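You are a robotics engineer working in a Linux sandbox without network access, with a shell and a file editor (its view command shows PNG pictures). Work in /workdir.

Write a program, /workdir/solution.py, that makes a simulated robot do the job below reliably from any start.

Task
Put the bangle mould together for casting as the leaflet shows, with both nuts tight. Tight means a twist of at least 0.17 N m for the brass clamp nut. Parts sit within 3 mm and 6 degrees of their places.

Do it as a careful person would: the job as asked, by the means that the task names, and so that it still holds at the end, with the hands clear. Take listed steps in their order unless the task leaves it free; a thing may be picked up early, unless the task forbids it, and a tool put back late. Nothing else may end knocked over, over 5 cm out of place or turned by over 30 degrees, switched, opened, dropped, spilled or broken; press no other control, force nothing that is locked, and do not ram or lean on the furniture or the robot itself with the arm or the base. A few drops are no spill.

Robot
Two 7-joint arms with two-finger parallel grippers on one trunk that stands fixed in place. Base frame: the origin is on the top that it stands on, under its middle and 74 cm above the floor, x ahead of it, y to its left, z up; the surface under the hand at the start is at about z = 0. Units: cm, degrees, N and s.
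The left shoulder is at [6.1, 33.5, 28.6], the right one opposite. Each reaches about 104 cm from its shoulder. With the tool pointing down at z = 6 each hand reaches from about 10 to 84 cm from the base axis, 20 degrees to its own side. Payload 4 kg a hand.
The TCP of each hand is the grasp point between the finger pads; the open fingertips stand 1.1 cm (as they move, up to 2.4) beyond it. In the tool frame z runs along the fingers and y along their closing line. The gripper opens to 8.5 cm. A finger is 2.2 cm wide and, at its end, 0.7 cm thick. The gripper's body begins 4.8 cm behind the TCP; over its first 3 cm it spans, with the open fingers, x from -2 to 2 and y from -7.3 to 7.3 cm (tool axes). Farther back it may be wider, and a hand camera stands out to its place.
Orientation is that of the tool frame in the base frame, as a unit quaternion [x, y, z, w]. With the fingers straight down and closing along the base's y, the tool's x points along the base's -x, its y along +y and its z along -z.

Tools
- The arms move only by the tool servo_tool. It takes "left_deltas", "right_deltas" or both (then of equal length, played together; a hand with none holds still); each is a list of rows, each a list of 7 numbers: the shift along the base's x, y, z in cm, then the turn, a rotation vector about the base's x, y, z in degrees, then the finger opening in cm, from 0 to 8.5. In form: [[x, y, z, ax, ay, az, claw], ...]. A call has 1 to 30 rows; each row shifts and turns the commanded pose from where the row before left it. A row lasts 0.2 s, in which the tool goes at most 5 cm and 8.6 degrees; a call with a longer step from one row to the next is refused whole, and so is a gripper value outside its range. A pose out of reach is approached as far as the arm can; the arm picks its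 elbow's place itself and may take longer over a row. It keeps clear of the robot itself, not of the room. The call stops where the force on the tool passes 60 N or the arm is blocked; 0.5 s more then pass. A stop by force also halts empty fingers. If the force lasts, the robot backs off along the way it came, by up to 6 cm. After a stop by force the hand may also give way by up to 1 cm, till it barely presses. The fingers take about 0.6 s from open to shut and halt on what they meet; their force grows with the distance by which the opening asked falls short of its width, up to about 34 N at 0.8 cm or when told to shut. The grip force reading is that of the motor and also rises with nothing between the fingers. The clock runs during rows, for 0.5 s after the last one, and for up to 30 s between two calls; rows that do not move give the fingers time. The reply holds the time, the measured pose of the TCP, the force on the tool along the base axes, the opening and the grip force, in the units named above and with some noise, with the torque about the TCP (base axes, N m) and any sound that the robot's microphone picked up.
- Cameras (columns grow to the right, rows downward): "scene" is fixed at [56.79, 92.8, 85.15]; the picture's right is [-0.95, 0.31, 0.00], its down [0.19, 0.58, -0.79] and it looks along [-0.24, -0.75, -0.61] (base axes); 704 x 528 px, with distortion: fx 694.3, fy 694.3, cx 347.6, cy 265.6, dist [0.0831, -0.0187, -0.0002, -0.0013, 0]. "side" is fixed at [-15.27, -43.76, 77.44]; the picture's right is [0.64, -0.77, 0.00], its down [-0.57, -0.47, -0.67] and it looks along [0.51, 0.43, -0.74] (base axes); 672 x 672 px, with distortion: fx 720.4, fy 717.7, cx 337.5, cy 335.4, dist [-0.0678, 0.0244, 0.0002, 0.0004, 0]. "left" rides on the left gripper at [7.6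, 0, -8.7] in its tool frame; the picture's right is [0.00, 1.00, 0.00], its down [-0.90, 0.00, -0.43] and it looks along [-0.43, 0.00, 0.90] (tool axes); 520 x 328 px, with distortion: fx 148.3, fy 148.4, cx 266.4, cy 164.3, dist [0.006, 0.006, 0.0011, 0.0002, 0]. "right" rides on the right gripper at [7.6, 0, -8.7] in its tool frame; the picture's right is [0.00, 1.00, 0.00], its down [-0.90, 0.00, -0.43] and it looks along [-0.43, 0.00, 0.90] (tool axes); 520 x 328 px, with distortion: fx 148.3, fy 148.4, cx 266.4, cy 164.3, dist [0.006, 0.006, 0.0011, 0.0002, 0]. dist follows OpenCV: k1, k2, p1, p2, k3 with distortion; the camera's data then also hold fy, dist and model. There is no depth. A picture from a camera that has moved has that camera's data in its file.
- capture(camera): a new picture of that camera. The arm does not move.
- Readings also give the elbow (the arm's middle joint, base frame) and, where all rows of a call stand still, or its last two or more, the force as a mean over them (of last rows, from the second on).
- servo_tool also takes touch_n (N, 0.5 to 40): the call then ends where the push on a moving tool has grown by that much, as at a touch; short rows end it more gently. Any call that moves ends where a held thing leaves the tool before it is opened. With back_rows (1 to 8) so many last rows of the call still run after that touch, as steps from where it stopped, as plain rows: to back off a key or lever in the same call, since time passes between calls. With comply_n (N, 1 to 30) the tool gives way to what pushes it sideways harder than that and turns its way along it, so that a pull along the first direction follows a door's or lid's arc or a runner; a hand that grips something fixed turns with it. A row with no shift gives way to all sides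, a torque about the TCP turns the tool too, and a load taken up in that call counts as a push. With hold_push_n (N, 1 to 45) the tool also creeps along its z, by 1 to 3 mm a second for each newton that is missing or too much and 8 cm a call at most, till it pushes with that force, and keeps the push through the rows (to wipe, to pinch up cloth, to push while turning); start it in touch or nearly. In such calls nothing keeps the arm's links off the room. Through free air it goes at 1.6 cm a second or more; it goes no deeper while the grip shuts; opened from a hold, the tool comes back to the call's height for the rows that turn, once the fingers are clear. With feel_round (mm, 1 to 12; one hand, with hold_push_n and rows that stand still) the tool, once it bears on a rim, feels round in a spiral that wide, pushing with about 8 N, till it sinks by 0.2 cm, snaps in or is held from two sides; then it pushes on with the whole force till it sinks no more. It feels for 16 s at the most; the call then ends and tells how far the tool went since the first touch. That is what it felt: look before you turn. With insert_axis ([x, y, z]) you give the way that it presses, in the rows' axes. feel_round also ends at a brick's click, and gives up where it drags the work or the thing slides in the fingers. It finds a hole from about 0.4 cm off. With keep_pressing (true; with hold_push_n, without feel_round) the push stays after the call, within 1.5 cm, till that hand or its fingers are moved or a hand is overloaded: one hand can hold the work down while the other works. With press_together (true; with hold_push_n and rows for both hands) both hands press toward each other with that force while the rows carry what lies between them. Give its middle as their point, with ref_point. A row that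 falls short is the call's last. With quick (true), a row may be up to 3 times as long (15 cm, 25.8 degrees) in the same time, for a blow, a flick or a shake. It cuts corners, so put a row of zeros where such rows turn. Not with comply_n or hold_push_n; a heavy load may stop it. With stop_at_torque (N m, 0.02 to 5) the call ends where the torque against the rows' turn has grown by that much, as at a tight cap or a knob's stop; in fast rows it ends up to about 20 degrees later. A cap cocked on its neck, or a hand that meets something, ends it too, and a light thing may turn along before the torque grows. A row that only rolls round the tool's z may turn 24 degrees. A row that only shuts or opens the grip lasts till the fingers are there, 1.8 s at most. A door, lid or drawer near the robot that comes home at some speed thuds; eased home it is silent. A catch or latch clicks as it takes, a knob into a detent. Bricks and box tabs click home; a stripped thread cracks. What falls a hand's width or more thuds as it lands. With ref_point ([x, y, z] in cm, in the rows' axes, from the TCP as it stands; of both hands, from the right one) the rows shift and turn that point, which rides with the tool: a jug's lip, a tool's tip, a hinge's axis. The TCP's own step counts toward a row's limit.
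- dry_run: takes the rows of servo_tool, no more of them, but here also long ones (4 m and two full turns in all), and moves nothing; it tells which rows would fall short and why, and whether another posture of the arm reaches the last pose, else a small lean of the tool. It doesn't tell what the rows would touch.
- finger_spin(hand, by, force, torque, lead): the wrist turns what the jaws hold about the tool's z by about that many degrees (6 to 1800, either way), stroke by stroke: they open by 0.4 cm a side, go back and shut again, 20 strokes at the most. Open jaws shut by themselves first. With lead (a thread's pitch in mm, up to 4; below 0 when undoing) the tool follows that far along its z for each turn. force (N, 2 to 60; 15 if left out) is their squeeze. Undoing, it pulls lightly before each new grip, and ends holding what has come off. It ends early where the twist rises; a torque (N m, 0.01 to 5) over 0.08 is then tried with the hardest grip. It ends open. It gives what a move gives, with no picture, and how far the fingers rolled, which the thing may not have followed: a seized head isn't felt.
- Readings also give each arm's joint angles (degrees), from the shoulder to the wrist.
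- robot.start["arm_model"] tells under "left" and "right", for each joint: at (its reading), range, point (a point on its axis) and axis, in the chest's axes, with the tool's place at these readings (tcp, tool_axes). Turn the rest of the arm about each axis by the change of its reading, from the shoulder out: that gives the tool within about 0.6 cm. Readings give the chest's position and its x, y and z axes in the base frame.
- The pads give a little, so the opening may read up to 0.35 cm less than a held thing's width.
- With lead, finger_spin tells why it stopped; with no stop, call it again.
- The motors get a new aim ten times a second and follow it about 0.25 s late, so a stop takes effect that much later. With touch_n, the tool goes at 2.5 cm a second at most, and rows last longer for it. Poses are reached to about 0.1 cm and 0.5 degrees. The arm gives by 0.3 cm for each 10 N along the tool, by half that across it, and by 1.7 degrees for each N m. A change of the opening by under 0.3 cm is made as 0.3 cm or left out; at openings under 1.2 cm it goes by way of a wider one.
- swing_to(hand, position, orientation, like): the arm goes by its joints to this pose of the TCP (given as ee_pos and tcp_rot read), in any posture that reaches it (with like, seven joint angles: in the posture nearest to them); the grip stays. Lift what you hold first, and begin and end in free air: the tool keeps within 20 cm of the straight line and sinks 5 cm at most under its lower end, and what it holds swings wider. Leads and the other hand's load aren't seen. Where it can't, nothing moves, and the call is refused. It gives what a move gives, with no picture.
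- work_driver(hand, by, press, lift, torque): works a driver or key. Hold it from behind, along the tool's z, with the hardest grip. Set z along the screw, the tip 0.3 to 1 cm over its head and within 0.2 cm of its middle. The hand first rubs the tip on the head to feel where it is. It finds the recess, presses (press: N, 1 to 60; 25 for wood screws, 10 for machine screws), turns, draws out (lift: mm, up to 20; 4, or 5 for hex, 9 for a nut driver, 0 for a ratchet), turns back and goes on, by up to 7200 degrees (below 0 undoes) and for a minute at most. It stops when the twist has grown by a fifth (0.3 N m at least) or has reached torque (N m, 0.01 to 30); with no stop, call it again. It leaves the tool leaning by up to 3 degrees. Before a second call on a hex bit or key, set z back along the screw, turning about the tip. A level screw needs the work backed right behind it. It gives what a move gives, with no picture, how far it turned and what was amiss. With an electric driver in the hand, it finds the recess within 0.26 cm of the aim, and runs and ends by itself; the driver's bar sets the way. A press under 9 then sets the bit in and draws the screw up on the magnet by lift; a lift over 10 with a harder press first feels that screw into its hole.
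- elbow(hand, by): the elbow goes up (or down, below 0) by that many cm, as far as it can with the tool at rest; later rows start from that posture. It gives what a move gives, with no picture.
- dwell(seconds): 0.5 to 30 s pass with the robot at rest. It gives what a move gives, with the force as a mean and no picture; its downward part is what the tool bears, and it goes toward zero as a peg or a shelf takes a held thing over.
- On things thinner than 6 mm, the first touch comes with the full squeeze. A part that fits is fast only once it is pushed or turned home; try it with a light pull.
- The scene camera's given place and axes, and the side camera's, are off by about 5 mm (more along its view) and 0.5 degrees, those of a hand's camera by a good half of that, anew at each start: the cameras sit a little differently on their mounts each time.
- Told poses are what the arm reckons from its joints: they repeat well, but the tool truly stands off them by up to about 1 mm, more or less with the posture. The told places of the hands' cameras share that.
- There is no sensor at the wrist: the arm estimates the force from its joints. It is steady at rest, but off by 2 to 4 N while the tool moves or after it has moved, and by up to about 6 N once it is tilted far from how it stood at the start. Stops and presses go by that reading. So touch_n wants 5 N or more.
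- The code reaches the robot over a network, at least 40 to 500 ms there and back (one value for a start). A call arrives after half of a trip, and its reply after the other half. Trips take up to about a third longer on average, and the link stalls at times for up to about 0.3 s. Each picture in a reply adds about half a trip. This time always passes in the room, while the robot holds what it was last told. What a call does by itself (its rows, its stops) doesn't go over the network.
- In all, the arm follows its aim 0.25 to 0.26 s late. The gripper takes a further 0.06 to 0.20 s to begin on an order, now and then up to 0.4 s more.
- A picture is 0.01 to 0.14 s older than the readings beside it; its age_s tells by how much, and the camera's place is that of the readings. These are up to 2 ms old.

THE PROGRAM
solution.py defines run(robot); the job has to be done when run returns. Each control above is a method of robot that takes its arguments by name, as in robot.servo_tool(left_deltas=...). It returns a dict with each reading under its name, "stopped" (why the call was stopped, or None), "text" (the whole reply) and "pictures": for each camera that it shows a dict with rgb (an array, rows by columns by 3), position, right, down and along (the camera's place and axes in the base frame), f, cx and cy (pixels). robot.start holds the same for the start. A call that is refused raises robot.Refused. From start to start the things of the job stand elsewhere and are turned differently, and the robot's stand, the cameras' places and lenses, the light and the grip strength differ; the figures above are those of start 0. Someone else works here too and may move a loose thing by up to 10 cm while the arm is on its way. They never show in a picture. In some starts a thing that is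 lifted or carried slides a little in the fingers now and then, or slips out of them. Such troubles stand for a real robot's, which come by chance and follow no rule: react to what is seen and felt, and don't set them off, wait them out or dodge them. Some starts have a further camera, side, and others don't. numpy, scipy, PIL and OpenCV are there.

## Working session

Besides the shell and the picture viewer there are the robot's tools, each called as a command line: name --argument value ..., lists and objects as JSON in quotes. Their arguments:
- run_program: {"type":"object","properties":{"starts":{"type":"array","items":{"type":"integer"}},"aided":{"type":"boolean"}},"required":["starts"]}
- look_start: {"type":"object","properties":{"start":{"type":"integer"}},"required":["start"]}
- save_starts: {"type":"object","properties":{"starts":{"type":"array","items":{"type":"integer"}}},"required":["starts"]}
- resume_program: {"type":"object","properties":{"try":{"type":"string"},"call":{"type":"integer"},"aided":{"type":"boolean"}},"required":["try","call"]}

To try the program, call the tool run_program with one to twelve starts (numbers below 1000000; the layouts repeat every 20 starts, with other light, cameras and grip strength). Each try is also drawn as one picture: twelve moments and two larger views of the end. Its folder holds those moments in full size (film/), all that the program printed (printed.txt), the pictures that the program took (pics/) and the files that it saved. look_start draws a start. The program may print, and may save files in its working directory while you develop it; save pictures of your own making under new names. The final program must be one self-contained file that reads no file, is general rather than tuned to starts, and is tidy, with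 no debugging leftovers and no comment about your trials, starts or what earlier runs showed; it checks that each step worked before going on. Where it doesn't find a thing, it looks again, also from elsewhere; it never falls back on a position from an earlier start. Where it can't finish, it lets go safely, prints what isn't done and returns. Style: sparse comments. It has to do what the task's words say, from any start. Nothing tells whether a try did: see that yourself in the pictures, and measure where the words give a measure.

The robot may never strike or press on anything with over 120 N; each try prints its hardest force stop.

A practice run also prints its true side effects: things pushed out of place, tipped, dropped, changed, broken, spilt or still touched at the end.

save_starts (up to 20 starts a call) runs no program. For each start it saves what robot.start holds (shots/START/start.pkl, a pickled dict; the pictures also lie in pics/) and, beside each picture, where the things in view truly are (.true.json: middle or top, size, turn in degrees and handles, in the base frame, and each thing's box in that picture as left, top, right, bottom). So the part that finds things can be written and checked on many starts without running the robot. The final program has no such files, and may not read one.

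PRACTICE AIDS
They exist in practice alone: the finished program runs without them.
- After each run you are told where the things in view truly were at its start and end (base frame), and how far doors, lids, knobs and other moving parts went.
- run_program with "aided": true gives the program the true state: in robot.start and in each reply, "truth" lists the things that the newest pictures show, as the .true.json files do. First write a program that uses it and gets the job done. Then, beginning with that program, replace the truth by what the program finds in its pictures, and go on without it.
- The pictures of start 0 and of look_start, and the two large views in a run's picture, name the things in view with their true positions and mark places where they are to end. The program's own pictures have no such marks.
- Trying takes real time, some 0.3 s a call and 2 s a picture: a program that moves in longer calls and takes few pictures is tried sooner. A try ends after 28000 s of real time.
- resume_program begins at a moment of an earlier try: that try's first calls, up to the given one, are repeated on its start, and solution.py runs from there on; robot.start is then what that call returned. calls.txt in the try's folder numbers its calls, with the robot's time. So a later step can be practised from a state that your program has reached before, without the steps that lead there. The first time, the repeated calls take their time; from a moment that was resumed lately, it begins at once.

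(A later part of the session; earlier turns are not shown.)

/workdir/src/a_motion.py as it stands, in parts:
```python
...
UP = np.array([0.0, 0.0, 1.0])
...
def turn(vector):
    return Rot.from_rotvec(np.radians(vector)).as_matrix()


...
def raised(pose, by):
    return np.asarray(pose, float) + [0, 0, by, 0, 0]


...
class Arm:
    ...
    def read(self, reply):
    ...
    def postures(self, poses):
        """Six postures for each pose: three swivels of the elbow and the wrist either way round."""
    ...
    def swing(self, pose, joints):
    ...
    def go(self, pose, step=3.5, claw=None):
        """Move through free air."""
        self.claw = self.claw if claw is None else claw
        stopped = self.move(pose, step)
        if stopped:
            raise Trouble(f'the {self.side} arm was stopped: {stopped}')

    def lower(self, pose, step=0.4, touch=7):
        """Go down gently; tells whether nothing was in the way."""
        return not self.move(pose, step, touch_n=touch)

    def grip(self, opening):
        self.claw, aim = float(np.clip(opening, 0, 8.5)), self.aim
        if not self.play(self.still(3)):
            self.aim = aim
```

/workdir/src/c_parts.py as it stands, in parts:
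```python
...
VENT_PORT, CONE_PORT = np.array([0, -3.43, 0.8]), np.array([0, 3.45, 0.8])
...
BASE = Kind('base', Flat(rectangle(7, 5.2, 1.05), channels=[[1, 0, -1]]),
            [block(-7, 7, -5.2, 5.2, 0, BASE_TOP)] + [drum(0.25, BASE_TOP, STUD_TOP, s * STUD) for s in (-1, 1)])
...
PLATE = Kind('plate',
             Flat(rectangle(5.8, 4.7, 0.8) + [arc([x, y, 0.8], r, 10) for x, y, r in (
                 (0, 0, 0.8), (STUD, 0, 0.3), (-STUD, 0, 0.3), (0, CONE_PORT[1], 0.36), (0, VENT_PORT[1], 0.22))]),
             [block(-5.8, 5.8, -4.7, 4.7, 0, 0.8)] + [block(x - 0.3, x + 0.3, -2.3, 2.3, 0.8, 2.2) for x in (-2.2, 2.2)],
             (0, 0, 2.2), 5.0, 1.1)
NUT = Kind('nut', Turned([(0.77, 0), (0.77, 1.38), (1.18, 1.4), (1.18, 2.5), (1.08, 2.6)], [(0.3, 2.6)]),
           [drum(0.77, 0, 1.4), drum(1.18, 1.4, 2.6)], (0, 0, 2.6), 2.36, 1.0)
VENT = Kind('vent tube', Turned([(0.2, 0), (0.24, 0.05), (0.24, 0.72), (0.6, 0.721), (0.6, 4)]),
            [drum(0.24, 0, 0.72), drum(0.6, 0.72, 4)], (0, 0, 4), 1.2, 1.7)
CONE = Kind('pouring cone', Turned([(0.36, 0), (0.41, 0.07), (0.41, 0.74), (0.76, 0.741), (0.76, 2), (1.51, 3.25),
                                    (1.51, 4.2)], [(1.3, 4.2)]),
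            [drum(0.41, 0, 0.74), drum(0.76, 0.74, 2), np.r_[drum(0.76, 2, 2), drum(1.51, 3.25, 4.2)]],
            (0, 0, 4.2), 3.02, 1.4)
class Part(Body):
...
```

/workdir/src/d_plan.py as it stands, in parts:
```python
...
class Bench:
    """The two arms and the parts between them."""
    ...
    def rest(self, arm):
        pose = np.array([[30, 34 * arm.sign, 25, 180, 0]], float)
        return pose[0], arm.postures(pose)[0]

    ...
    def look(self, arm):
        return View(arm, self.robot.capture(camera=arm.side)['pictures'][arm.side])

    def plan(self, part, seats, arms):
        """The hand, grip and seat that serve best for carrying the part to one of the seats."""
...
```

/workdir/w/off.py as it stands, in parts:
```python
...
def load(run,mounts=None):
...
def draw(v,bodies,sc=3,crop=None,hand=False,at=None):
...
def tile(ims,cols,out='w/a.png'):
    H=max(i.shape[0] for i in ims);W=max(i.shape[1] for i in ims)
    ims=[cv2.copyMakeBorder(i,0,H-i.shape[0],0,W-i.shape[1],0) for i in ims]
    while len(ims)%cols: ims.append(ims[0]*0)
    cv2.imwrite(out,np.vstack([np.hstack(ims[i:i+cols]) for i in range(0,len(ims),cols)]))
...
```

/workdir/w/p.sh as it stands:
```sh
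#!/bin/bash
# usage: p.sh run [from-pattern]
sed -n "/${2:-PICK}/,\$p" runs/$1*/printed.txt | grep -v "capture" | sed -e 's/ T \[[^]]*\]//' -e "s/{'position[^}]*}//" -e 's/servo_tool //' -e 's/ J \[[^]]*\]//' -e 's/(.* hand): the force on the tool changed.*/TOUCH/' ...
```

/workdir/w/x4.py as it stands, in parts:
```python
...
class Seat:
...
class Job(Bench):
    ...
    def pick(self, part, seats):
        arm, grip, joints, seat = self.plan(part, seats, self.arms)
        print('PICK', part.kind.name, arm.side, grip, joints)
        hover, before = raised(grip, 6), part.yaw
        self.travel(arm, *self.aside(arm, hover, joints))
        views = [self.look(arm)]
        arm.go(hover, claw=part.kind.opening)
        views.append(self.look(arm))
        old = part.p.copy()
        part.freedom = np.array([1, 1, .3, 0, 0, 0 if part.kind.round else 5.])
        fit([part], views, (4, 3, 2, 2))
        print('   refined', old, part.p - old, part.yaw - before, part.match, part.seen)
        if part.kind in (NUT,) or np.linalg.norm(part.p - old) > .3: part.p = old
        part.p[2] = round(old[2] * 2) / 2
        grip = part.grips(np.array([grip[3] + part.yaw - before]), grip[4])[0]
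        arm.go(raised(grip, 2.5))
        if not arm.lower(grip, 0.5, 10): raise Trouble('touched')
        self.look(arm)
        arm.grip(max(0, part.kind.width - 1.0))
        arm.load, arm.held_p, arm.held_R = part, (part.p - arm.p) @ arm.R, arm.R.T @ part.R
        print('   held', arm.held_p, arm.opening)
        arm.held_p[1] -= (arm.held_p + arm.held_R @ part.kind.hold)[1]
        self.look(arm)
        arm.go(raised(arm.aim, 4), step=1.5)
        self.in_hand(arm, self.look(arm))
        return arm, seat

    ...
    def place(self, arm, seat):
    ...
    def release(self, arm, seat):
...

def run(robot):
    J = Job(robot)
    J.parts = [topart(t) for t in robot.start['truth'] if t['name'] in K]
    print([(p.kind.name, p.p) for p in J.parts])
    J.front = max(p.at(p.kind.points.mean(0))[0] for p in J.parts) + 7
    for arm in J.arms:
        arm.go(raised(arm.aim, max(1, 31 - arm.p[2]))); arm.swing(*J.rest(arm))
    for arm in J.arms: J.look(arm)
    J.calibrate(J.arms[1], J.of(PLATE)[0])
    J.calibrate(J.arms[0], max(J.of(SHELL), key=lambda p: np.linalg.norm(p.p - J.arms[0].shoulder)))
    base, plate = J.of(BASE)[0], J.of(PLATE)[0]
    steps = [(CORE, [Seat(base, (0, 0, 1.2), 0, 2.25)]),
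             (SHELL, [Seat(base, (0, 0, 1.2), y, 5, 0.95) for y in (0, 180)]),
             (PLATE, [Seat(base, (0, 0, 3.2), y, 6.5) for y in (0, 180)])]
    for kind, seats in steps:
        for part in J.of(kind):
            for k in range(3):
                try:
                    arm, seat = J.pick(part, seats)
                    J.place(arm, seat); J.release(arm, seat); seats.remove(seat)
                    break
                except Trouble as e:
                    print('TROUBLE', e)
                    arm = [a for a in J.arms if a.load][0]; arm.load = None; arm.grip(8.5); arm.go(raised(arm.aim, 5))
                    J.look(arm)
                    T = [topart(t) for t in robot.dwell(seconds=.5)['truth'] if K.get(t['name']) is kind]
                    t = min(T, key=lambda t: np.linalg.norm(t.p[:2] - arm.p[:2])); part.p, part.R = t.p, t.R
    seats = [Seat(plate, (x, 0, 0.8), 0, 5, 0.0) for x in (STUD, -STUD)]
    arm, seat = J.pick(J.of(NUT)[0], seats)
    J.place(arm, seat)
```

resume_program --try "010_start7" --call 202 --aided true

```text
start 7: the program ran to its end; ended at 569 s after 34 calls; force stops 0; side effects: none; picture: runs/012_start7/film.png
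truly, at the start (base frame, cm): mould base plate middle [37.2, -1.5, 2.5], turned 103.0 degrees; mould core middle [29.6, 21.0, 3.2], turned -90.0 degrees; pink half shell middle [39.8, 26.2, 1.5], turned -90.0 degrees; pink half shell middle [39.8, 15.8, 1.5], turned 90.0 degrees; blue mould plate middle [39.8, -25.0, 1.6], turned -90.0 degrees; orange pouring cone middle [28.3, -18.5, 3.1], turned -90.0 degrees; green vent tube middle [31.3, -22.4, 2.5], turned -78.0 degrees; brass clamp nut middle [31.9, -27.0, 1.8], turned 155.0 degrees; brass clamp nut middle [38.4, -34.0, 1.8], turned 63.0 degrees; leaflet middle [61.9, -4.8, 13.3], turned -88.0 degrees; grey felt tray middle [35.8, 21.0, 0.6], turned -90.0 degrees; black felt tray middle [35.8, -25.0, 0.9], turned -90.0 degrees
truly, at the end (base frame, cm): mould base plate middle [37.2, -1.5, 2.5], turned 103.0 degrees; mould core middle [30.2, 14.4, 3.2], turned -87.0 degrees; pink half shell middle [37.7, -4.3, 2.2], turned -75.0 degrees; pink half shell middle [36.7, 1.4, 2.2], turned 105.0 degrees; blue mould plate middle [37.2, -1.4, 4.3], turned -77.0 degrees; orange pouring cone middle [28.3, -18.5, 3.1], turned -90.0 degrees; green vent tube middle [31.3, -22.4, 2.5], turned -78.0 degrees; brass clamp nut middle [36.1, 3.3, 5.3], turned 169.0 degrees; brass clamp nut middle [38.4, -34.0, 1.8], turned 63.0 degrees; grey felt tray middle [35.8, 21.0, 0.6], turned -90.0 degrees; leaflet middle [61.9, -4.8, 13.3], turned -88.0 degrees; black felt tray middle [35.8, -25.0, 0.9], turned -90.0 degrees
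 #21 capture {'camera': 'right'}
  #22 509.9 dwell r {'seconds': 0.5} [36.14, 3.3, 7.8] F [0.9, -0.4, -0.9] T [0.13, -0.09, -0.1] w 3.53 0.1 J [58, 38, 12, 100, -10, 43, -73]
TRUE [('ase plate', [37.2, -1.5, 2.5], 103.0, 0), ('uld plate', [37.2, -1.5, 4.3], -77.0, 0), ('clamp nut', [36.1, 3.3, 5.3], 172.0, 0)]
  #23 521.2 finger_spin r {'by': 90, 'force': 15, 'torque': 0.4, 'lead': 1.0} [36.1, 3.33, 7.77] F [2.0, -1.2, -0.8] T [0.5, 0.45, -0.17] w 3.53 0.0 J [59, 38, 13, 100, -11, 43, -75] fingers rolled: 1.0 strokes: 2 stopped: the twist at the wrist rose to the torque asked for
  #24 capture {'camera': 'right'}
  #25 522.6 dwell r {'seconds': 0.5} [36.1, 3.33, 7.77] F [2.0, -1.3, -0.7] T [0.51, 0.43, -0.17] w 3.53 0.2 J [59, 38, 13, 100, -11, 43, -75]
TRUE [('ase plate', [37.2, -1.5, 2.5], 103.0, 0), ('uld plate', [37.2, -1.5, 4.3], -77.0, 0), ('clamp nut', [36.1, 3.3, 5.3], 171.0, 0)]
  #26 530.8 finger_spin r {'by': 90, 'force': 15, 'torque': 0.55, 'lead': 1.0} [36.16, 3.37, 7.77] F [1.8, -1.9, 0.2] T [0.31, 0.27, 0.1] w 3.53 0.1 J [74, 42, 37, 100, -32, 49, -146] fingers rolled: 90.0 strokes: 2
  #27 capture {'camera': 'right'}
  #28 532.1 dwell r {'seconds': 0.5} [36.16, 3.37, 7.77] F [1.8, -1.9, 0.4] T [0.3, 0.26, 0.11] w 3.53 0.0 J [74, 42, 37, 100, -32, 48, -146]
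TRUE [('ase plate', [37.2, -1.5, 2.5], 103.0, 0), ('uld plate', [37.2, -1.5, 4.3], -77.0, 0), ('clamp nut', [36.1, 3.3, 5.3], 170.0, 0)]
  #29 545.7 finger_spin r {'by': 90, 'force': 15, 'torque': 0.8, 'lead': 1.0} [36.19, 3.35, 7.82] F [-0.4, -0.7, -0.9] T [0.23, -0.12, 0.06] w 3.57 0.1 J [78, 44, 44, 100, -38, 52, -171] fingers rolled: 90.0 strokes: 2
  #30 capture {'camera': 'right'}
  #31 547.1 dwell r {'seconds': 0.5} [36.19, 3.35, 7.82] F [-0.5, -0.7, -0.9] T [0.25, -0.12, 0.07] w 3.57 0.1 J [78, 44, 44, 100, -38, 52, -171]
TRUE [('ase plate', [37.2, -1.5, 2.5], 103.0, 0), ('uld plate', [37.2, -1.5, 4.3], -77.0, 0), ('clamp nut', [36.1, 3.3, 5.3], 170.0, 0)]
  #32 567.9 finger_spin r {'by': 90, 'force': 15, 'torque': 1.2, 'lead': 1.0} [36.12, 3.31, 7.84] F [1.7, -1.1, -0.8] T [0.25, 0.14, -0.03] w 3.71 0.0 J [73, 42, 37, 100, -32, 49, -146] fingers rolled: 90.0 strokes: 2
  #33 capture {'camera': 'right'}
  #34 569.3 dwell r {'seconds': 0.5} [36.12, 3.31, 7.84] F [1.8, -1.2, -0.7] T [0.26, 0.17, -0.02] w 3.71 0.0 J [73, 42, 37, 100, -32, 49, -146]
TRUE [('ase plate', [37.2, -1.5, 2.5], 103.0, 0), ('uld plate', [37.2, -1.4, 4.3], -77.0, 0), ('clamp nut', [36.1, 3.3, 5.3], 169.0, 0)]
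```

```bash
cd /workdir; grep -v "capture\|dwell" runs/012_start7/printed.txt | cut -c1-300
```

```text
  #1 296.4 servo_tool r  [36.13, 3.32, 8.62] F [0.3, -0.6, 1.5] T [0.14, 0.08, 0.04] w 3.6 0.1 J [50, 37, -1, 99, 0, 44, 55]
TRUE [('ase plate', [37.2, -1.5, 2.5], 103.0, 0), ('uld plate', [37.2, -1.5, 4.3], -77.0, 0), ('clamp nut', [36.1, 3.3, 5.9], -160.0, 0)]
  #4 299.2 servo_tool r  [36.13, 3.36, 8.62] F [0.6, -0.5, -0.6] T [0.21, 0.08, -0.03] w 3.6 0.1 J [34, 40, -26, 98, 23, 47, 95]
  #5 363.6 finger_spin r {'by': 1800, 'force': 15, 'torque': 0.1, 'lead': 1.0} [36.15, 3.3, 8.22] F [0.4, -1.0, 0.8] T [0.39, -0.03, 0.04] w 3.71 0.1 J [77, 43, 43, 101, -37, 51, -162] fingers rolled: 1030.0 strokes: 6
TRUE [('ase plate', [37.2, -1.5, 2.5], 103.0, 0), ('uld plate', [37.2, -1.5, 4.3], -77.0, 0), ('clamp nut', [36.1, 3.3, 5.6], -122.0, 0)]
  #8 434.4 finger_spin r {'by': 1800, 'force': 15, 'torque': 0.1, 'lead': 1.0} [36.1, 3.3, 7.91] F [1.4, -1.7, -0.2] T [0.3, 0.05, 0.16] w 3.53 0.0 J [79, 44, 45, 101, -39, 51, -172] fingers rolled: 910.0 strokes: 6
TRUE [('ase plate', [37.2, -1.5, 2.5], 103.0, 0), ('uld plate', [37.2, -1.5, 4.3], -77.0, 0), ('clamp nut', [36.1, 3.3, 5.4], 47.0, 0)]
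  #11 470.1 finger_spin r {'by': 1800, 'force': 15, 'torque': 0.1, 'lead': 1.0} [36.21, 3.31, 7.84] F [1.0, -1.6, 0.6] T [0.33, 0.13, 0.03] w 3.53 0.1 J [54, 38, 5, 100, -4, 42, -53] fingers rolled: 193.0 strokes: 4 stopped: the twist at the wrist rose to the torque asked for
TRUE [('ase plate', [37.2, -1.5, 2.5], 103.0, 0), ('uld plate', [37.2, -1.5, 4.3], -77.0, 0), ('clamp nut', [36.1, 3.3, 5.3], -164.0, 0)]
  #14 482.9 finger_spin r {'by': 90, 'force': 15, 'torque': 0.17, 'lead': 1.0} [36.2, 3.31, 7.83] F [1.1, -0.4, -0.3] T [0.28, 0.06, -0.2] w 3.53 0.1 J [55, 38, 7, 100, -6, 43, -60] fingers rolled: 2.0 strokes: 2 stopped: the twist at the wrist rose to the torque asked for
TRUE [('ase plate', [37.2, -1.5, 2.5], 103.0, 0), ('uld plate', [37.2, -1.5, 4.3], -77.0, 0), ('clamp nut', [36.1, 3.3, 5.3], -173.0, 0)]
  #17 496.0 finger_spin r {'by': 90, 'force': 15, 'torque': 0.25, 'lead': 1.0} [36.17, 3.31, 7.82] F [0.7, -1.6, -0.1] T [0.42, -0.12, 0.03] w 3.53 0.0 J [57, 38, 10, 100, -9, 43, -69] fingers rolled: 8.0 strokes: 2 stopped: the twist at the wrist rose to the torque asked for
TRUE [('ase plate', [37.2, -1.5, 2.5], 103.0, 0), ('uld plate', [37.2, -1.5, 4.3], -77.0, 0), ('clamp nut', [36.1, 3.3, 5.3], 176.0, 0)]
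  #20 508.6 finger_spin r {'by': 90, 'force': 15, 'torque': 0.32, 'lead': 1.0} [36.14, 3.3, 7.8] F [0.8, -0.5, -0.7] T [0.13, -0.1, -0.09] w 3.53 0.0 J [58, 38, 12, 100, -10, 43, -73] fingers rolled: 1.0 strokes: 2 stopped: the twist at the wrist rose to the torque asked for
TRUE [('ase plate', [37.2, -1.5, 2.5], 103.0, 0), ('uld plate', [37.2, -1.5, 4.3], -77.0, 0), ('clamp nut', [36.1, 3.3, 5.3], 172.0, 0)]
  #23 521.2 finger_spin r {'by': 90, 'force': 15, 'torque': 0.4, 'lead': 1.0} [36.1, 3.33, 7.77] F [2.0, -1.2, -0.8] T [0.5, 0.45, -0.17] w 3.53 0.0 J [59, 38, 13, 100, -11, 43, -75] fingers rolled: 1.0 strokes: 2 stopped: the twist at the wrist rose to the torque asked for
TRUE [('ase plate', [37.2, -1.5, 2.5], 103.0, 0), ('uld plate', [37.2, -1.5, 4.3], -77.0, 0), ('clamp nut', [36.1, 3.3, 5.3], 171.0, 0)]
  #26 530.8 finger_spin r {'by': 90, 'force': 15, 'torque': 0.55, 'lead': 1.0} [36.16, 3.37, 7.77] F [1.8, -1.9, 0.2] T [0.31, 0.27, 0.1] w 3.53 0.1 J [74, 42, 37, 100, -32, 49, -146] fingers rolled: 90.0 strokes: 2
TRUE [('ase plate', [37.2, -1.5, 2.5], 103.0, 0), ('uld plate', [37.2, -1.5, 4.3], -77.0, 0), ('clamp nut', [36.1, 3.3, 5.3], 170.0, 0)]
  #29 545.7 finger_spin r {'by': 90, 'force': 15, 'torque': 0.8, 'lead': 1.0} [36.19, 3.35, 7.82] F [-0.4, -0.7, -0.9] T [0.23, -0.12, 0.06] w 3.57 0.1 J [78, 44, 44, 100, -38, 52, -171] fingers rolled: 90.0 strokes: 2
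TRUE [('ase plate', [37.2, -1.5, 2.5], 103.0, 0), ('uld plate', [37.2, -1.5, 4.3], -77.0, 0), ('clamp nut', [36.1, 3.3, 5.3], 170.0, 0)]
  #32 567.9 finger_spin r {'by': 90, 'force': 15, 'torque': 1.2, 'lead': 1.0} [36.12, 3.31, 7.84] F [1.7, -1.1, -0.8] T [0.25, 0.14, -0.03] w 3.71 0.0 J [73, 42, 37, 100, -32, 49, -146] fingers rolled: 90.0 strokes: 2
TRUE [('ase plate', [37.2, -1.5, 2.5], 103.0, 0), ('uld plate', [37.2, -1.4, 4.3], -77.0, 0), ('clamp nut', [36.1, 3.3, 5.3], 169.0, 0)]
```

```bash
cd /workdir; grep calib runs/010_start7/printed.txt; python3 - <<'E'
s=open('w/x4.py').read()
s=s[:s.index('def run(robot):')]+'''
def run(robot):
    J = Job(robot); L, R = J.arms; J.front = 47
    R.mount = np.array(MOUNT); R.calibrated = True
    R.grip(4); R.go(raised(R.aim, 6))
    P = lambda k, p, y: Part(k, p, turn([0, 0, y]))
    plate = P(PLATE, [37.24, -1.44, 3.2], -77); plate.fitted = True
    nut = P(NUT, [36.1, 3.3, 4.6], 0); nut.fitted = True
    base = P(BASE, [37.2, -1.5, 0], 103)
    vent, cone = P(VENT, [31.3, -22.4, .5], 0), P(CONE, [28.3, -18.5, 1], 0)
    J.parts = [base, plate, nut, vent, cone]
    def tell():
        robot.capture(camera='right'); o = robot.dwell(seconds=.5)
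        print('TRUE', [(t['name'][-9:], t['centre'], t['yaw'], t['tilt']) for t in o['truth'] if t['name'] in ('green vent tube', 'orange pouring cone', 'blue mould plate')])
    for part, seat in ((vent, Seat(plate, VENT_PORT - .72 * UP, 0, 4)), (cone, Seat(plate, CONE_PORT - .74 * UP, 0, 4))):
        arm, seat = J.pick(part, [seat])
        home = J.place(arm, seat); tell()
        for f in (7, 15):
            arm.lower(raised(arm.aim, -.6), .1, f); print('   push', arm.p - home[:3]); tell()
        arm.lower(raised(arm.aim, .5), .1, 5); print('   pull', arm.p - home[:3]); tell()
        arm.lower(raised(arm.aim, -1), .1, 10); print('   push', arm.p - home[:3]); tell()
        J.release(arm, seat); tell()
'''
import re
m=[l for l in open('runs/010_start7/printed.txt') if l.startswith('calib right')][0].split('[')[1].split(']')[0].split()
s=s.replace('MOUNT','['+','.join(m)+']').replace("self.plan(part, seats, self.arms)","self.plan(part, seats, self.arms[1:])")
open('w/x7.py','w').write(s)
E
cat src/a_motion.py src/b_vision.py src/c_parts.py src/d_plan.py w/x7.py w/dbg.py > solution.py
```

```text
calib right [-0.15  0.14  0.29 -0.13 -0.07 -0.02] [ 39.85 -24.98   0.5 ] -90.00442408741489 0.9523077589887659
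calib left [-0.07  0.09  0.18  0.18  0.05 -0.01] [39.84 12.93  0.5 ] 90.24335020322452 0.9805830092233946
```

resume_program --try "010_start7" --call 202 --aided true

```text
start 7: the program ran to its end; ended at 387 s after 82 calls; force stops 0; side effects: none; picture: runs/013_start7/film.png
truly, at the start (base frame, cm): mould base plate middle [37.2, -1.5, 2.5], turned 103.0 degrees; mould core middle [29.6, 21.0, 3.2], turned -90.0 degrees; pink half shell middle [39.8, 26.2, 1.5], turned -90.0 degrees; pink half shell middle [39.8, 15.8, 1.5], turned 90.0 degrees; blue mould plate middle [39.8, -25.0, 1.6], turned -90.0 degrees; orange pouring cone middle [28.3, -18.5, 3.1], turned -90.0 degrees; green vent tube middle [31.3, -22.4, 2.5], turned -78.0 degrees; brass clamp nut middle [31.9, -27.0, 1.8], turned 155.0 degrees; brass clamp nut middle [38.4, -34.0, 1.8], turned 63.0 degrees; leaflet middle [61.9, -4.8, 13.3], turned -88.0 degrees; grey felt tray middle [35.8, 21.0, 0.6], turned -90.0 degrees; black felt tray middle [35.8, -25.0, 0.9], turned -90.0 degrees
truly, at the end (base frame, cm): mould base plate middle [37.2, -1.5, 2.5], turned 103.0 degrees; mould core middle [30.2, 14.4, 3.2], turned -87.0 degrees; pink half shell middle [37.7, -4.3, 2.2], turned -75.0 degrees; pink half shell middle [36.7, 1.4, 2.2], turned 105.0 degrees; blue mould plate middle [37.2, -1.4, 4.3], turned -77.0 degrees; orange pouring cone middle [40.6, -0.7, 5.4], turned -60.0 degrees; green vent tube middle [33.8, -2.2, 5.3], turned 57.0 degrees; brass clamp nut middle [36.1, 3.3, 5.9], turned -160.0 degrees; brass clamp nut middle [38.4, -34.0, 1.8], turned 63.0 degrees; leaflet middle [61.9, -4.8, 13.3], turned -88.0 degrees; grey felt tray middle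 [35.8, 21.0, 0.6], turned -90.0 degrees; black felt tray middle [35.8, -25.0, 0.9], turned -90.0 degrees
onds': 0.5} [40.63, -0.62, 8.48] F [1.5, -1.7, 2.0] T [0.43, 0.19, 0.23] w 3.01 28.6 J [42, 38, -1, 98, 1, 44, 61]
TRUE [('uld plate', [37.2, -1.4, 4.3], -77.0, 0), ('ring cone', [40.6, -0.6, 5.4], -60.0, 0), ('vent tube', [33.8, -2.2, 5.3], 57.0, 0)]
  #68 374.4 servo_tool r {'touch_n': 15} [40.64, -0.61, 8.47] F [-1.2, -4.4, 13.9] T [0.37, 0.22, 0.24] w 3.01 28.5 J [42, 38, -1, 98, 1, 44, 61]
   push [0.01 0.03 0.04]
  #69 capture {'camera': 'right'}
  #70 375.7 dwell r {'seconds': 0.5} [40.64, -0.6, 8.47] F [-1.1, -4.5, 13.7] T [0.4, 0.23, 0.22] w 3.01 28.9 J [42, 38, -1, 98, 1, 44, 61]
TRUE [('uld plate', [37.2, -1.4, 4.3], -77.0, 0), ('ring cone', [40.6, -0.6, 5.4], -60.0, 0), ('vent tube', [33.8, -2.2, 5.3], 57.0, 0)]
  #71 377.8 servo_tool r {'touch_n': 5} [40.61, -0.63, 8.47] F [1.3, -1.9, 4.3] T [0.42, 0.18, 0.17] w 3.01 29.0 J [42, 37, -1, 98, 1, 44, 61]
   pull [-0.02  0.01  0.04]
  #72 capture {'camera': 'right'}
  #73 379.1 dwell r {'seconds': 0.5} [40.61, -0.63, 8.47] F [1.4, -2.0, 4.2] T [0.45, 0.21, 0.17] w 3.01 28.6 J [42, 37, -1, 98, 1, 44, 61]
TRUE [('uld plate', [37.2, -1.4, 4.3], -77.0, 0), ('ring cone', [40.6, -0.7, 5.4], -60.0, 0), ('vent tube', [33.8, -2.2, 5.3], 57.0, 0)]
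  #74 381.2 servo_tool r {'touch_n': 10} [40.6, -0.63, 8.48] F [1.4, -2.0, 2.1] T [0.47, 0.18, 0.17] w 3.01 28.6 J [42, 38, -1, 98, 1, 44, 61] stopped in row 7 (right hand): the force on the tool changed by as much as was asked; the commanded pose now lies on the row's line, as far along as the tool got
   push [-0.03  0.01  0.05]
  #75 capture {'camera': 'right'}
  #76 382.5 dwell r {'seconds': 0.5} [40.61, -0.62, 8.48] F [1.4, -1.8, 1.5] T [0.47, 0.16, 0.17] w 3.01 28.4 J [42, 38, -1, 98, 1, 44, 61]
TRUE [('uld plate', [37.2, -1.4, 4.3], -77.0, 0), ('ring cone', [40.6, -0.7, 5.4], -60.0, 0), ('vent tube', [33.8, -2.2, 5.3], 57.0, 0)]
  #77 383.9 servo_tool r  [40.61, -0.62, 8.47] F [1.5, -1.8, 1.3] T [0.47, 0.15, 0.16] w 3.81 0.0 J [42, 38, -1, 98, 1, 44, 61]
  #78 capture {'camera': 'right'}
  #79 385.8 servo_tool r  [40.55, -0.67, 13.49] F [1.5, -1.5, -1.3] T [0.39, 0.18, -0.09] w 3.81 0.0 J [42, 33, -2, 96, 1, 52, 61]
  #80 capture {'camera': 'right'}
  #81 capture {'camera': 'right'}
  #82 387.4 dwell r {'seconds': 0.5} [40.54, -0.67, 13.49] F [1.6, -1.4, -1.2] T [0.38, 0.19, -0.09] w 3.81 0.1 J [42, 33, -2, 96, 1, 52, 61]
TRUE [('uld plate', [37.2, -1.4, 4.3], -77.0, 0), ('ring cone', [40.6, -0.7, 5.4], -60.0, 0), ('vent tube', [33.8, -2.2, 5.3], 57.0, 0)]
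```

```bash
cd /workdir; w/p.sh 013 PICK 220 | grep -v "dwell\|swing"
```

```text
PICK vent tube right [ 31.3  -22.4    5.26 150.     0.  ] [ 22.44  26.13   0.   137.44   0.02  16.43 -52.47]
  #5 306.5 r  [31.3, -22.44, 11.26] F [0.4, -1.5, -0.1] w 3.18 0.1
   refined [ 31.3 -22.4   0.5] [ 0.03  0.03 -0.  ] 0.0 0.9119774918454938 1.0
  #7 307.9 r  [31.27, -22.32, 7.78] F [1.0, -0.3, 0.2] w 3.18 0.0
  #8 310.0 r {'touch_n': 10} [31.28, -22.42, 5.21] F [1.3, -1.5, 1.2] w 3.18 0.0
  #10 311.9 r  [31.28, -22.42, 5.22] F [1.2, -1.6, 1.3] w 1.23 32.0
   held [ 0.01 -0.06  4.72] 1.23
  #12 313.6 r  [31.32, -22.38, 9.26] F [1.7, -1.0, -1.4] w 1.23 32.7
   in hand [-0.03 -0.02  0.03] [ 0.17 -0.17 -0.  ] 0.9500989297706223 0.2916666666666667
PLACE vent tube [ 33.89  -2.23   8.   285.    -0.08] [ 47.56  32.5    0.   110.56  -0.11  36.9   57.52]
  #14 315.0 r  [31.27, -22.37, 11.97] F [0.5, -0.3, -1.9] w 1.23 32.3
   in hand [-0.07 -0.01  0.05] [ 0.12 -0.4  -0.  ] 0.9275247070148803 0.2916666666666667
  #17 323.4 r  [33.87, -2.22, 13.2] F [2.1, -2.1, -0.1] w 1.23 32.0
   in hand [-0.09 -0.01  0.07] [ 0.11 -0.56 -0.  ] 0.9229964977608188 0.29577464788732394
   target [37.24 -1.44  3.2 ] [-0.01  0.01  0.  ] 0.08873469452058202 0.6862622310530325 0.7857142857142857
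  #19 325.6 r  [33.88, -2.23, 9.04] F [0.9, -0.5, 1.4] w 1.23 32.3
   above [  -0.     -0.01    0.02 -359.89    0.08]
  #21 327.8 r {'touch_n': 7} [33.88, -2.24, 8.0] F [0.9, -0.9, 0.9] w 1.23 32.5
   lowered True [-0.   -0.02 -0.  ]
TRUE [('uld plate', [37.2, -1.5, 4.3], -77.0, 0), ('ring cone', [28.3, -18.5, 3.1], -90.0, 0), ('vent tube', [33.8, -2.2, 5.3], 57.0, 0)]
  #25 331.1 r {'touch_n': 7} [33.9, -2.2, 7.97] F [0.9, -1.2, 1.1] w 1.23 32.0 stopped in row 5 TOUCH
   push [ 0.02  0.02 -0.03]
TRUE [('uld plate', [37.2, -1.5, 4.3], -77.0, 0), ('ring cone', [28.3, -18.5, 3.1], -90.0, 0), ('vent tube', [33.9, -2.2, 5.3], 57.0, 0)]
  #28 334.4 r {'touch_n': 15} [33.91, -2.19, 7.97] F [-1.4, -3.9, 14.0] w 1.23 32.2
   push [ 0.03  0.03 -0.03]
TRUE [('uld plate', [37.2, -1.5, 4.3], -77.0, 0), ('ring cone', [28.3, -18.5, 3.1], -90.0, 0), ('vent tube', [33.9, -2.2, 5.3], 57.0, 0)]
  #31 337.6 r {'touch_n': 5} [33.88, -2.21, 7.97] F [1.2, -1.4, 3.5] w 1.23 31.7
   pull [-0.    0.01 -0.03]
TRUE [('uld plate', [37.2, -1.5, 4.3], -77.0, 0), ('ring cone', [28.3, -18.5, 3.1], -90.0, 0), ('vent tube', [33.8, -2.2, 5.3], 57.0, 0)]
  #34 340.8 r {'touch_n': 10} [33.87, -2.22, 7.97] F [1.4, -1.1, 1.0] w 1.23 31.9 stopped in row 6 TOUCH
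   push [-0.01 -0.   -0.03]
TRUE [('uld plate', [37.2, -1.5, 4.3], -77.0, 0), ('ring cone', [28.3, -18.5, 3.1], -90.0, 0), ('vent tube', [33.8, -2.2, 5.3], 57.0, 0)]
  #37 343.6 r  [33.88, -2.21, 7.96] F [1.5, -1.0, 0.4] w 1.93 0.1
  #39 345.4 r  [33.89, -2.27, 12.99] F [0.9, 0.1, -1.2] w 1.93 0.0
TRUE [('uld plate', [37.2, -1.5, 4.3], -77.0, 0), ('ring cone', [28.3, -18.5, 3.1], -90.0, 0), ('vent tube', [33.8, -2.2, 5.3], 57.0, 0)]
PICK pouring cone right [ 28.3  -18.5    6.18 255.     0.  ] [ 32.73  23.85   0.   138.41   0.02  17.74  42.25]
  #45 351.1 r  [28.27, -18.49, 12.15] F [1.0, -2.1, -0.1] w 5.04 0.2
   refined [ 28.3 -18.5   1. ] [ 0.06 -0.01 -0.07] 0.0 0.8641624645720546 1.0
  #47 352.6 r  [28.32, -18.54, 8.69] F [1.4, -1.5, 1.4] w 5.04 0.1
  #48 354.6 r {'touch_n': 10} [28.38, -18.49, 6.15] F [0.7, -1.6, 1.2] w 5.04 0.0
  #50 356.5 r  [28.39, -18.48, 6.17] F [0.7, -1.6, 1.1] w 3.01 28.9
   held [-0.04 -0.02  5.17] 3.01
  #52 358.2 r  [28.34, -18.53, 10.17] F [1.3, -0.8, -1.5] w 3.01 28.4
   in hand [ 0.06  0.01 -0.03] [ 0.11 -0.35 -0.  ] 0.817987220795285 0.6019417475728155
PLACE pouring cone [ 40.58  -0.61   8.43 285.     0.  ] [42.96 37.4   0.   98.65  0.   43.95 62.03]
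  #54 359.6 r  [28.37, -18.5, 11.99] F [0.2, -0.5, -1.5] w 3.01 28.7
   in hand [-0.04 -0.01  0.07] [ 0.18 -0.58  0.  ] 0.7725164609735571 0.6078431372549019
  #57 363.4 r  [40.56, -0.57, 13.68] F [0.2, -2.6, -0.7] w 3.01 28.9
   in hand [-0.01  0.02  0.03] [-0.05 -0.53 -0.  ] 0.7431716552442487 0.5980392156862745
   target [37.23 -1.43  3.2 ] [ 0.05 -0.01  0.  ] -0.363708991839502 0.7562119536867706 0.6607142857142857
  #59 365.5 r  [40.63, -0.64, 9.45] F [1.4, -1.4, 1.9] w 3.01 28.5
   above [  -0.      0.     -0.02 -360.21    0.07]
  #61 367.7 r {'touch_n': 7} [40.6, -0.64, 8.48] F [1.5, -1.6, 2.2] w 3.01 28.8
   lowered True [-0.03  0.    0.05]
TRUE [('uld plate', [37.2, -1.4, 4.3], -77.0, 0), ('ring cone', [40.6, -0.7, 5.4], -60.0, 0), ('vent tube', [33.8, -2.2, 5.3], 57.0, 0)]
  #65 370.9 r {'touch_n': 7} [40.62, -0.62, 8.48] F [1.4, -1.8, 2.2] w 3.01 28.9 stopped in row 5 TOUCH
   push [-0.01  0.02  0.05]
TRUE [('uld plate', [37.2, -1.4, 4.3], -77.0, 0), ('ring cone', [40.6, -0.6, 5.4], -60.0, 0), ('vent tube', [33.8, -2.2, 5.3], 57.0, 0)]
  #68 374.4 r {'touch_n': 15} [40.64, -0.61, 8.47] F [-1.2, -4.4, 13.9] w 3.01 28.5
   push [0.01 0.03 0.04]
TRUE [('uld plate', [37.2, -1.4, 4.3], -77.0, 0), ('ring cone', [40.6, -0.6, 5.4], -60.0, 0), ('vent tube', [33.8, -2.2, 5.3], 57.0, 0)]
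  #71 377.8 r {'touch_n': 5} [40.61, -0.63, 8.47] F [1.3, -1.9, 4.3] w 3.01 29.0
   pull [-0.02  0.01  0.04]
TRUE [('uld plate', [37.2, -1.4, 4.3], -77.0, 0), ('ring cone', [40.6, -0.7, 5.4], -60.0, 0), ('vent tube', [33.8, -2.2, 5.3], 57.0, 0)]
  #74 381.2 r {'touch_n': 10} [40.6, -0.63, 8.48] F [1.4, -2.0, 2.1] w 3.01 28.6 stopped in row 7 TOUCH
   push [-0.03  0.01  0.05]
TRUE [('uld plate', [37.2, -1.4, 4.3], -77.0, 0), ('ring cone', [40.6, -0.7, 5.4], -60.0, 0), ('vent tube', [33.8, -2.2, 5.3], 57.0, 0)]
  #77 383.9 r  [40.61, -0.62, 8.47] F [1.5, -1.8, 1.3] w 3.81 0.0
  #79 385.8 r  [40.55, -0.67, 13.49] F [1.5, -1.5, -1.3] w 3.81 0.0
TRUE [('uld plate', [37.2, -1.4, 4.3], -77.0, 0), ('ring cone', [40.6, -0.7, 5.4], -60.0, 0), ('vent tube', [33.8, -2.2, 5.3], 57.0, 0)]
```

```bash
cd /workdir; cat > w/t13.py <<'E'
exec(open('w/off.py').read())
arms,V,log=load('010')
tile([draw(V[k],[],1) for k in (5,6,36,39,41,44)],3)
E
python3 w/t13.py; cat > w/x8.py <<'E'


def run(robot):
    B = Bench(robot)
    for arm in B.arms:
        arm.go(raised(arm.pose, max(1, 31 - arm.p[2]))); arm.swing(*B.rest(arm))
    for arm in B.arms:
        B.look(arm)
        for y in (19, 4):
            pose = np.array([26, y * arm.sign, 22, 180, 0.]); arm.swing(pose, arm.postures(pose[None])[0]); B.look(arm)
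        if arm.sign > 0: arm.swing(*B.rest(arm))
    robot.dwell(seconds=.5)
E
sed -i 's/\[\[30, 34 \* arm.sign, 25, 180, 0\]\]/[[28, 34 * arm.sign, 25, 180, 0]]/' src/d_plan.py
cat src/a_motion.py src/b_vision.py src/c_parts.py src/d_plan.py w/x8.py w/dbg.py > solution.py
```

```text
(no output)
```

View /workdir/w/a.png

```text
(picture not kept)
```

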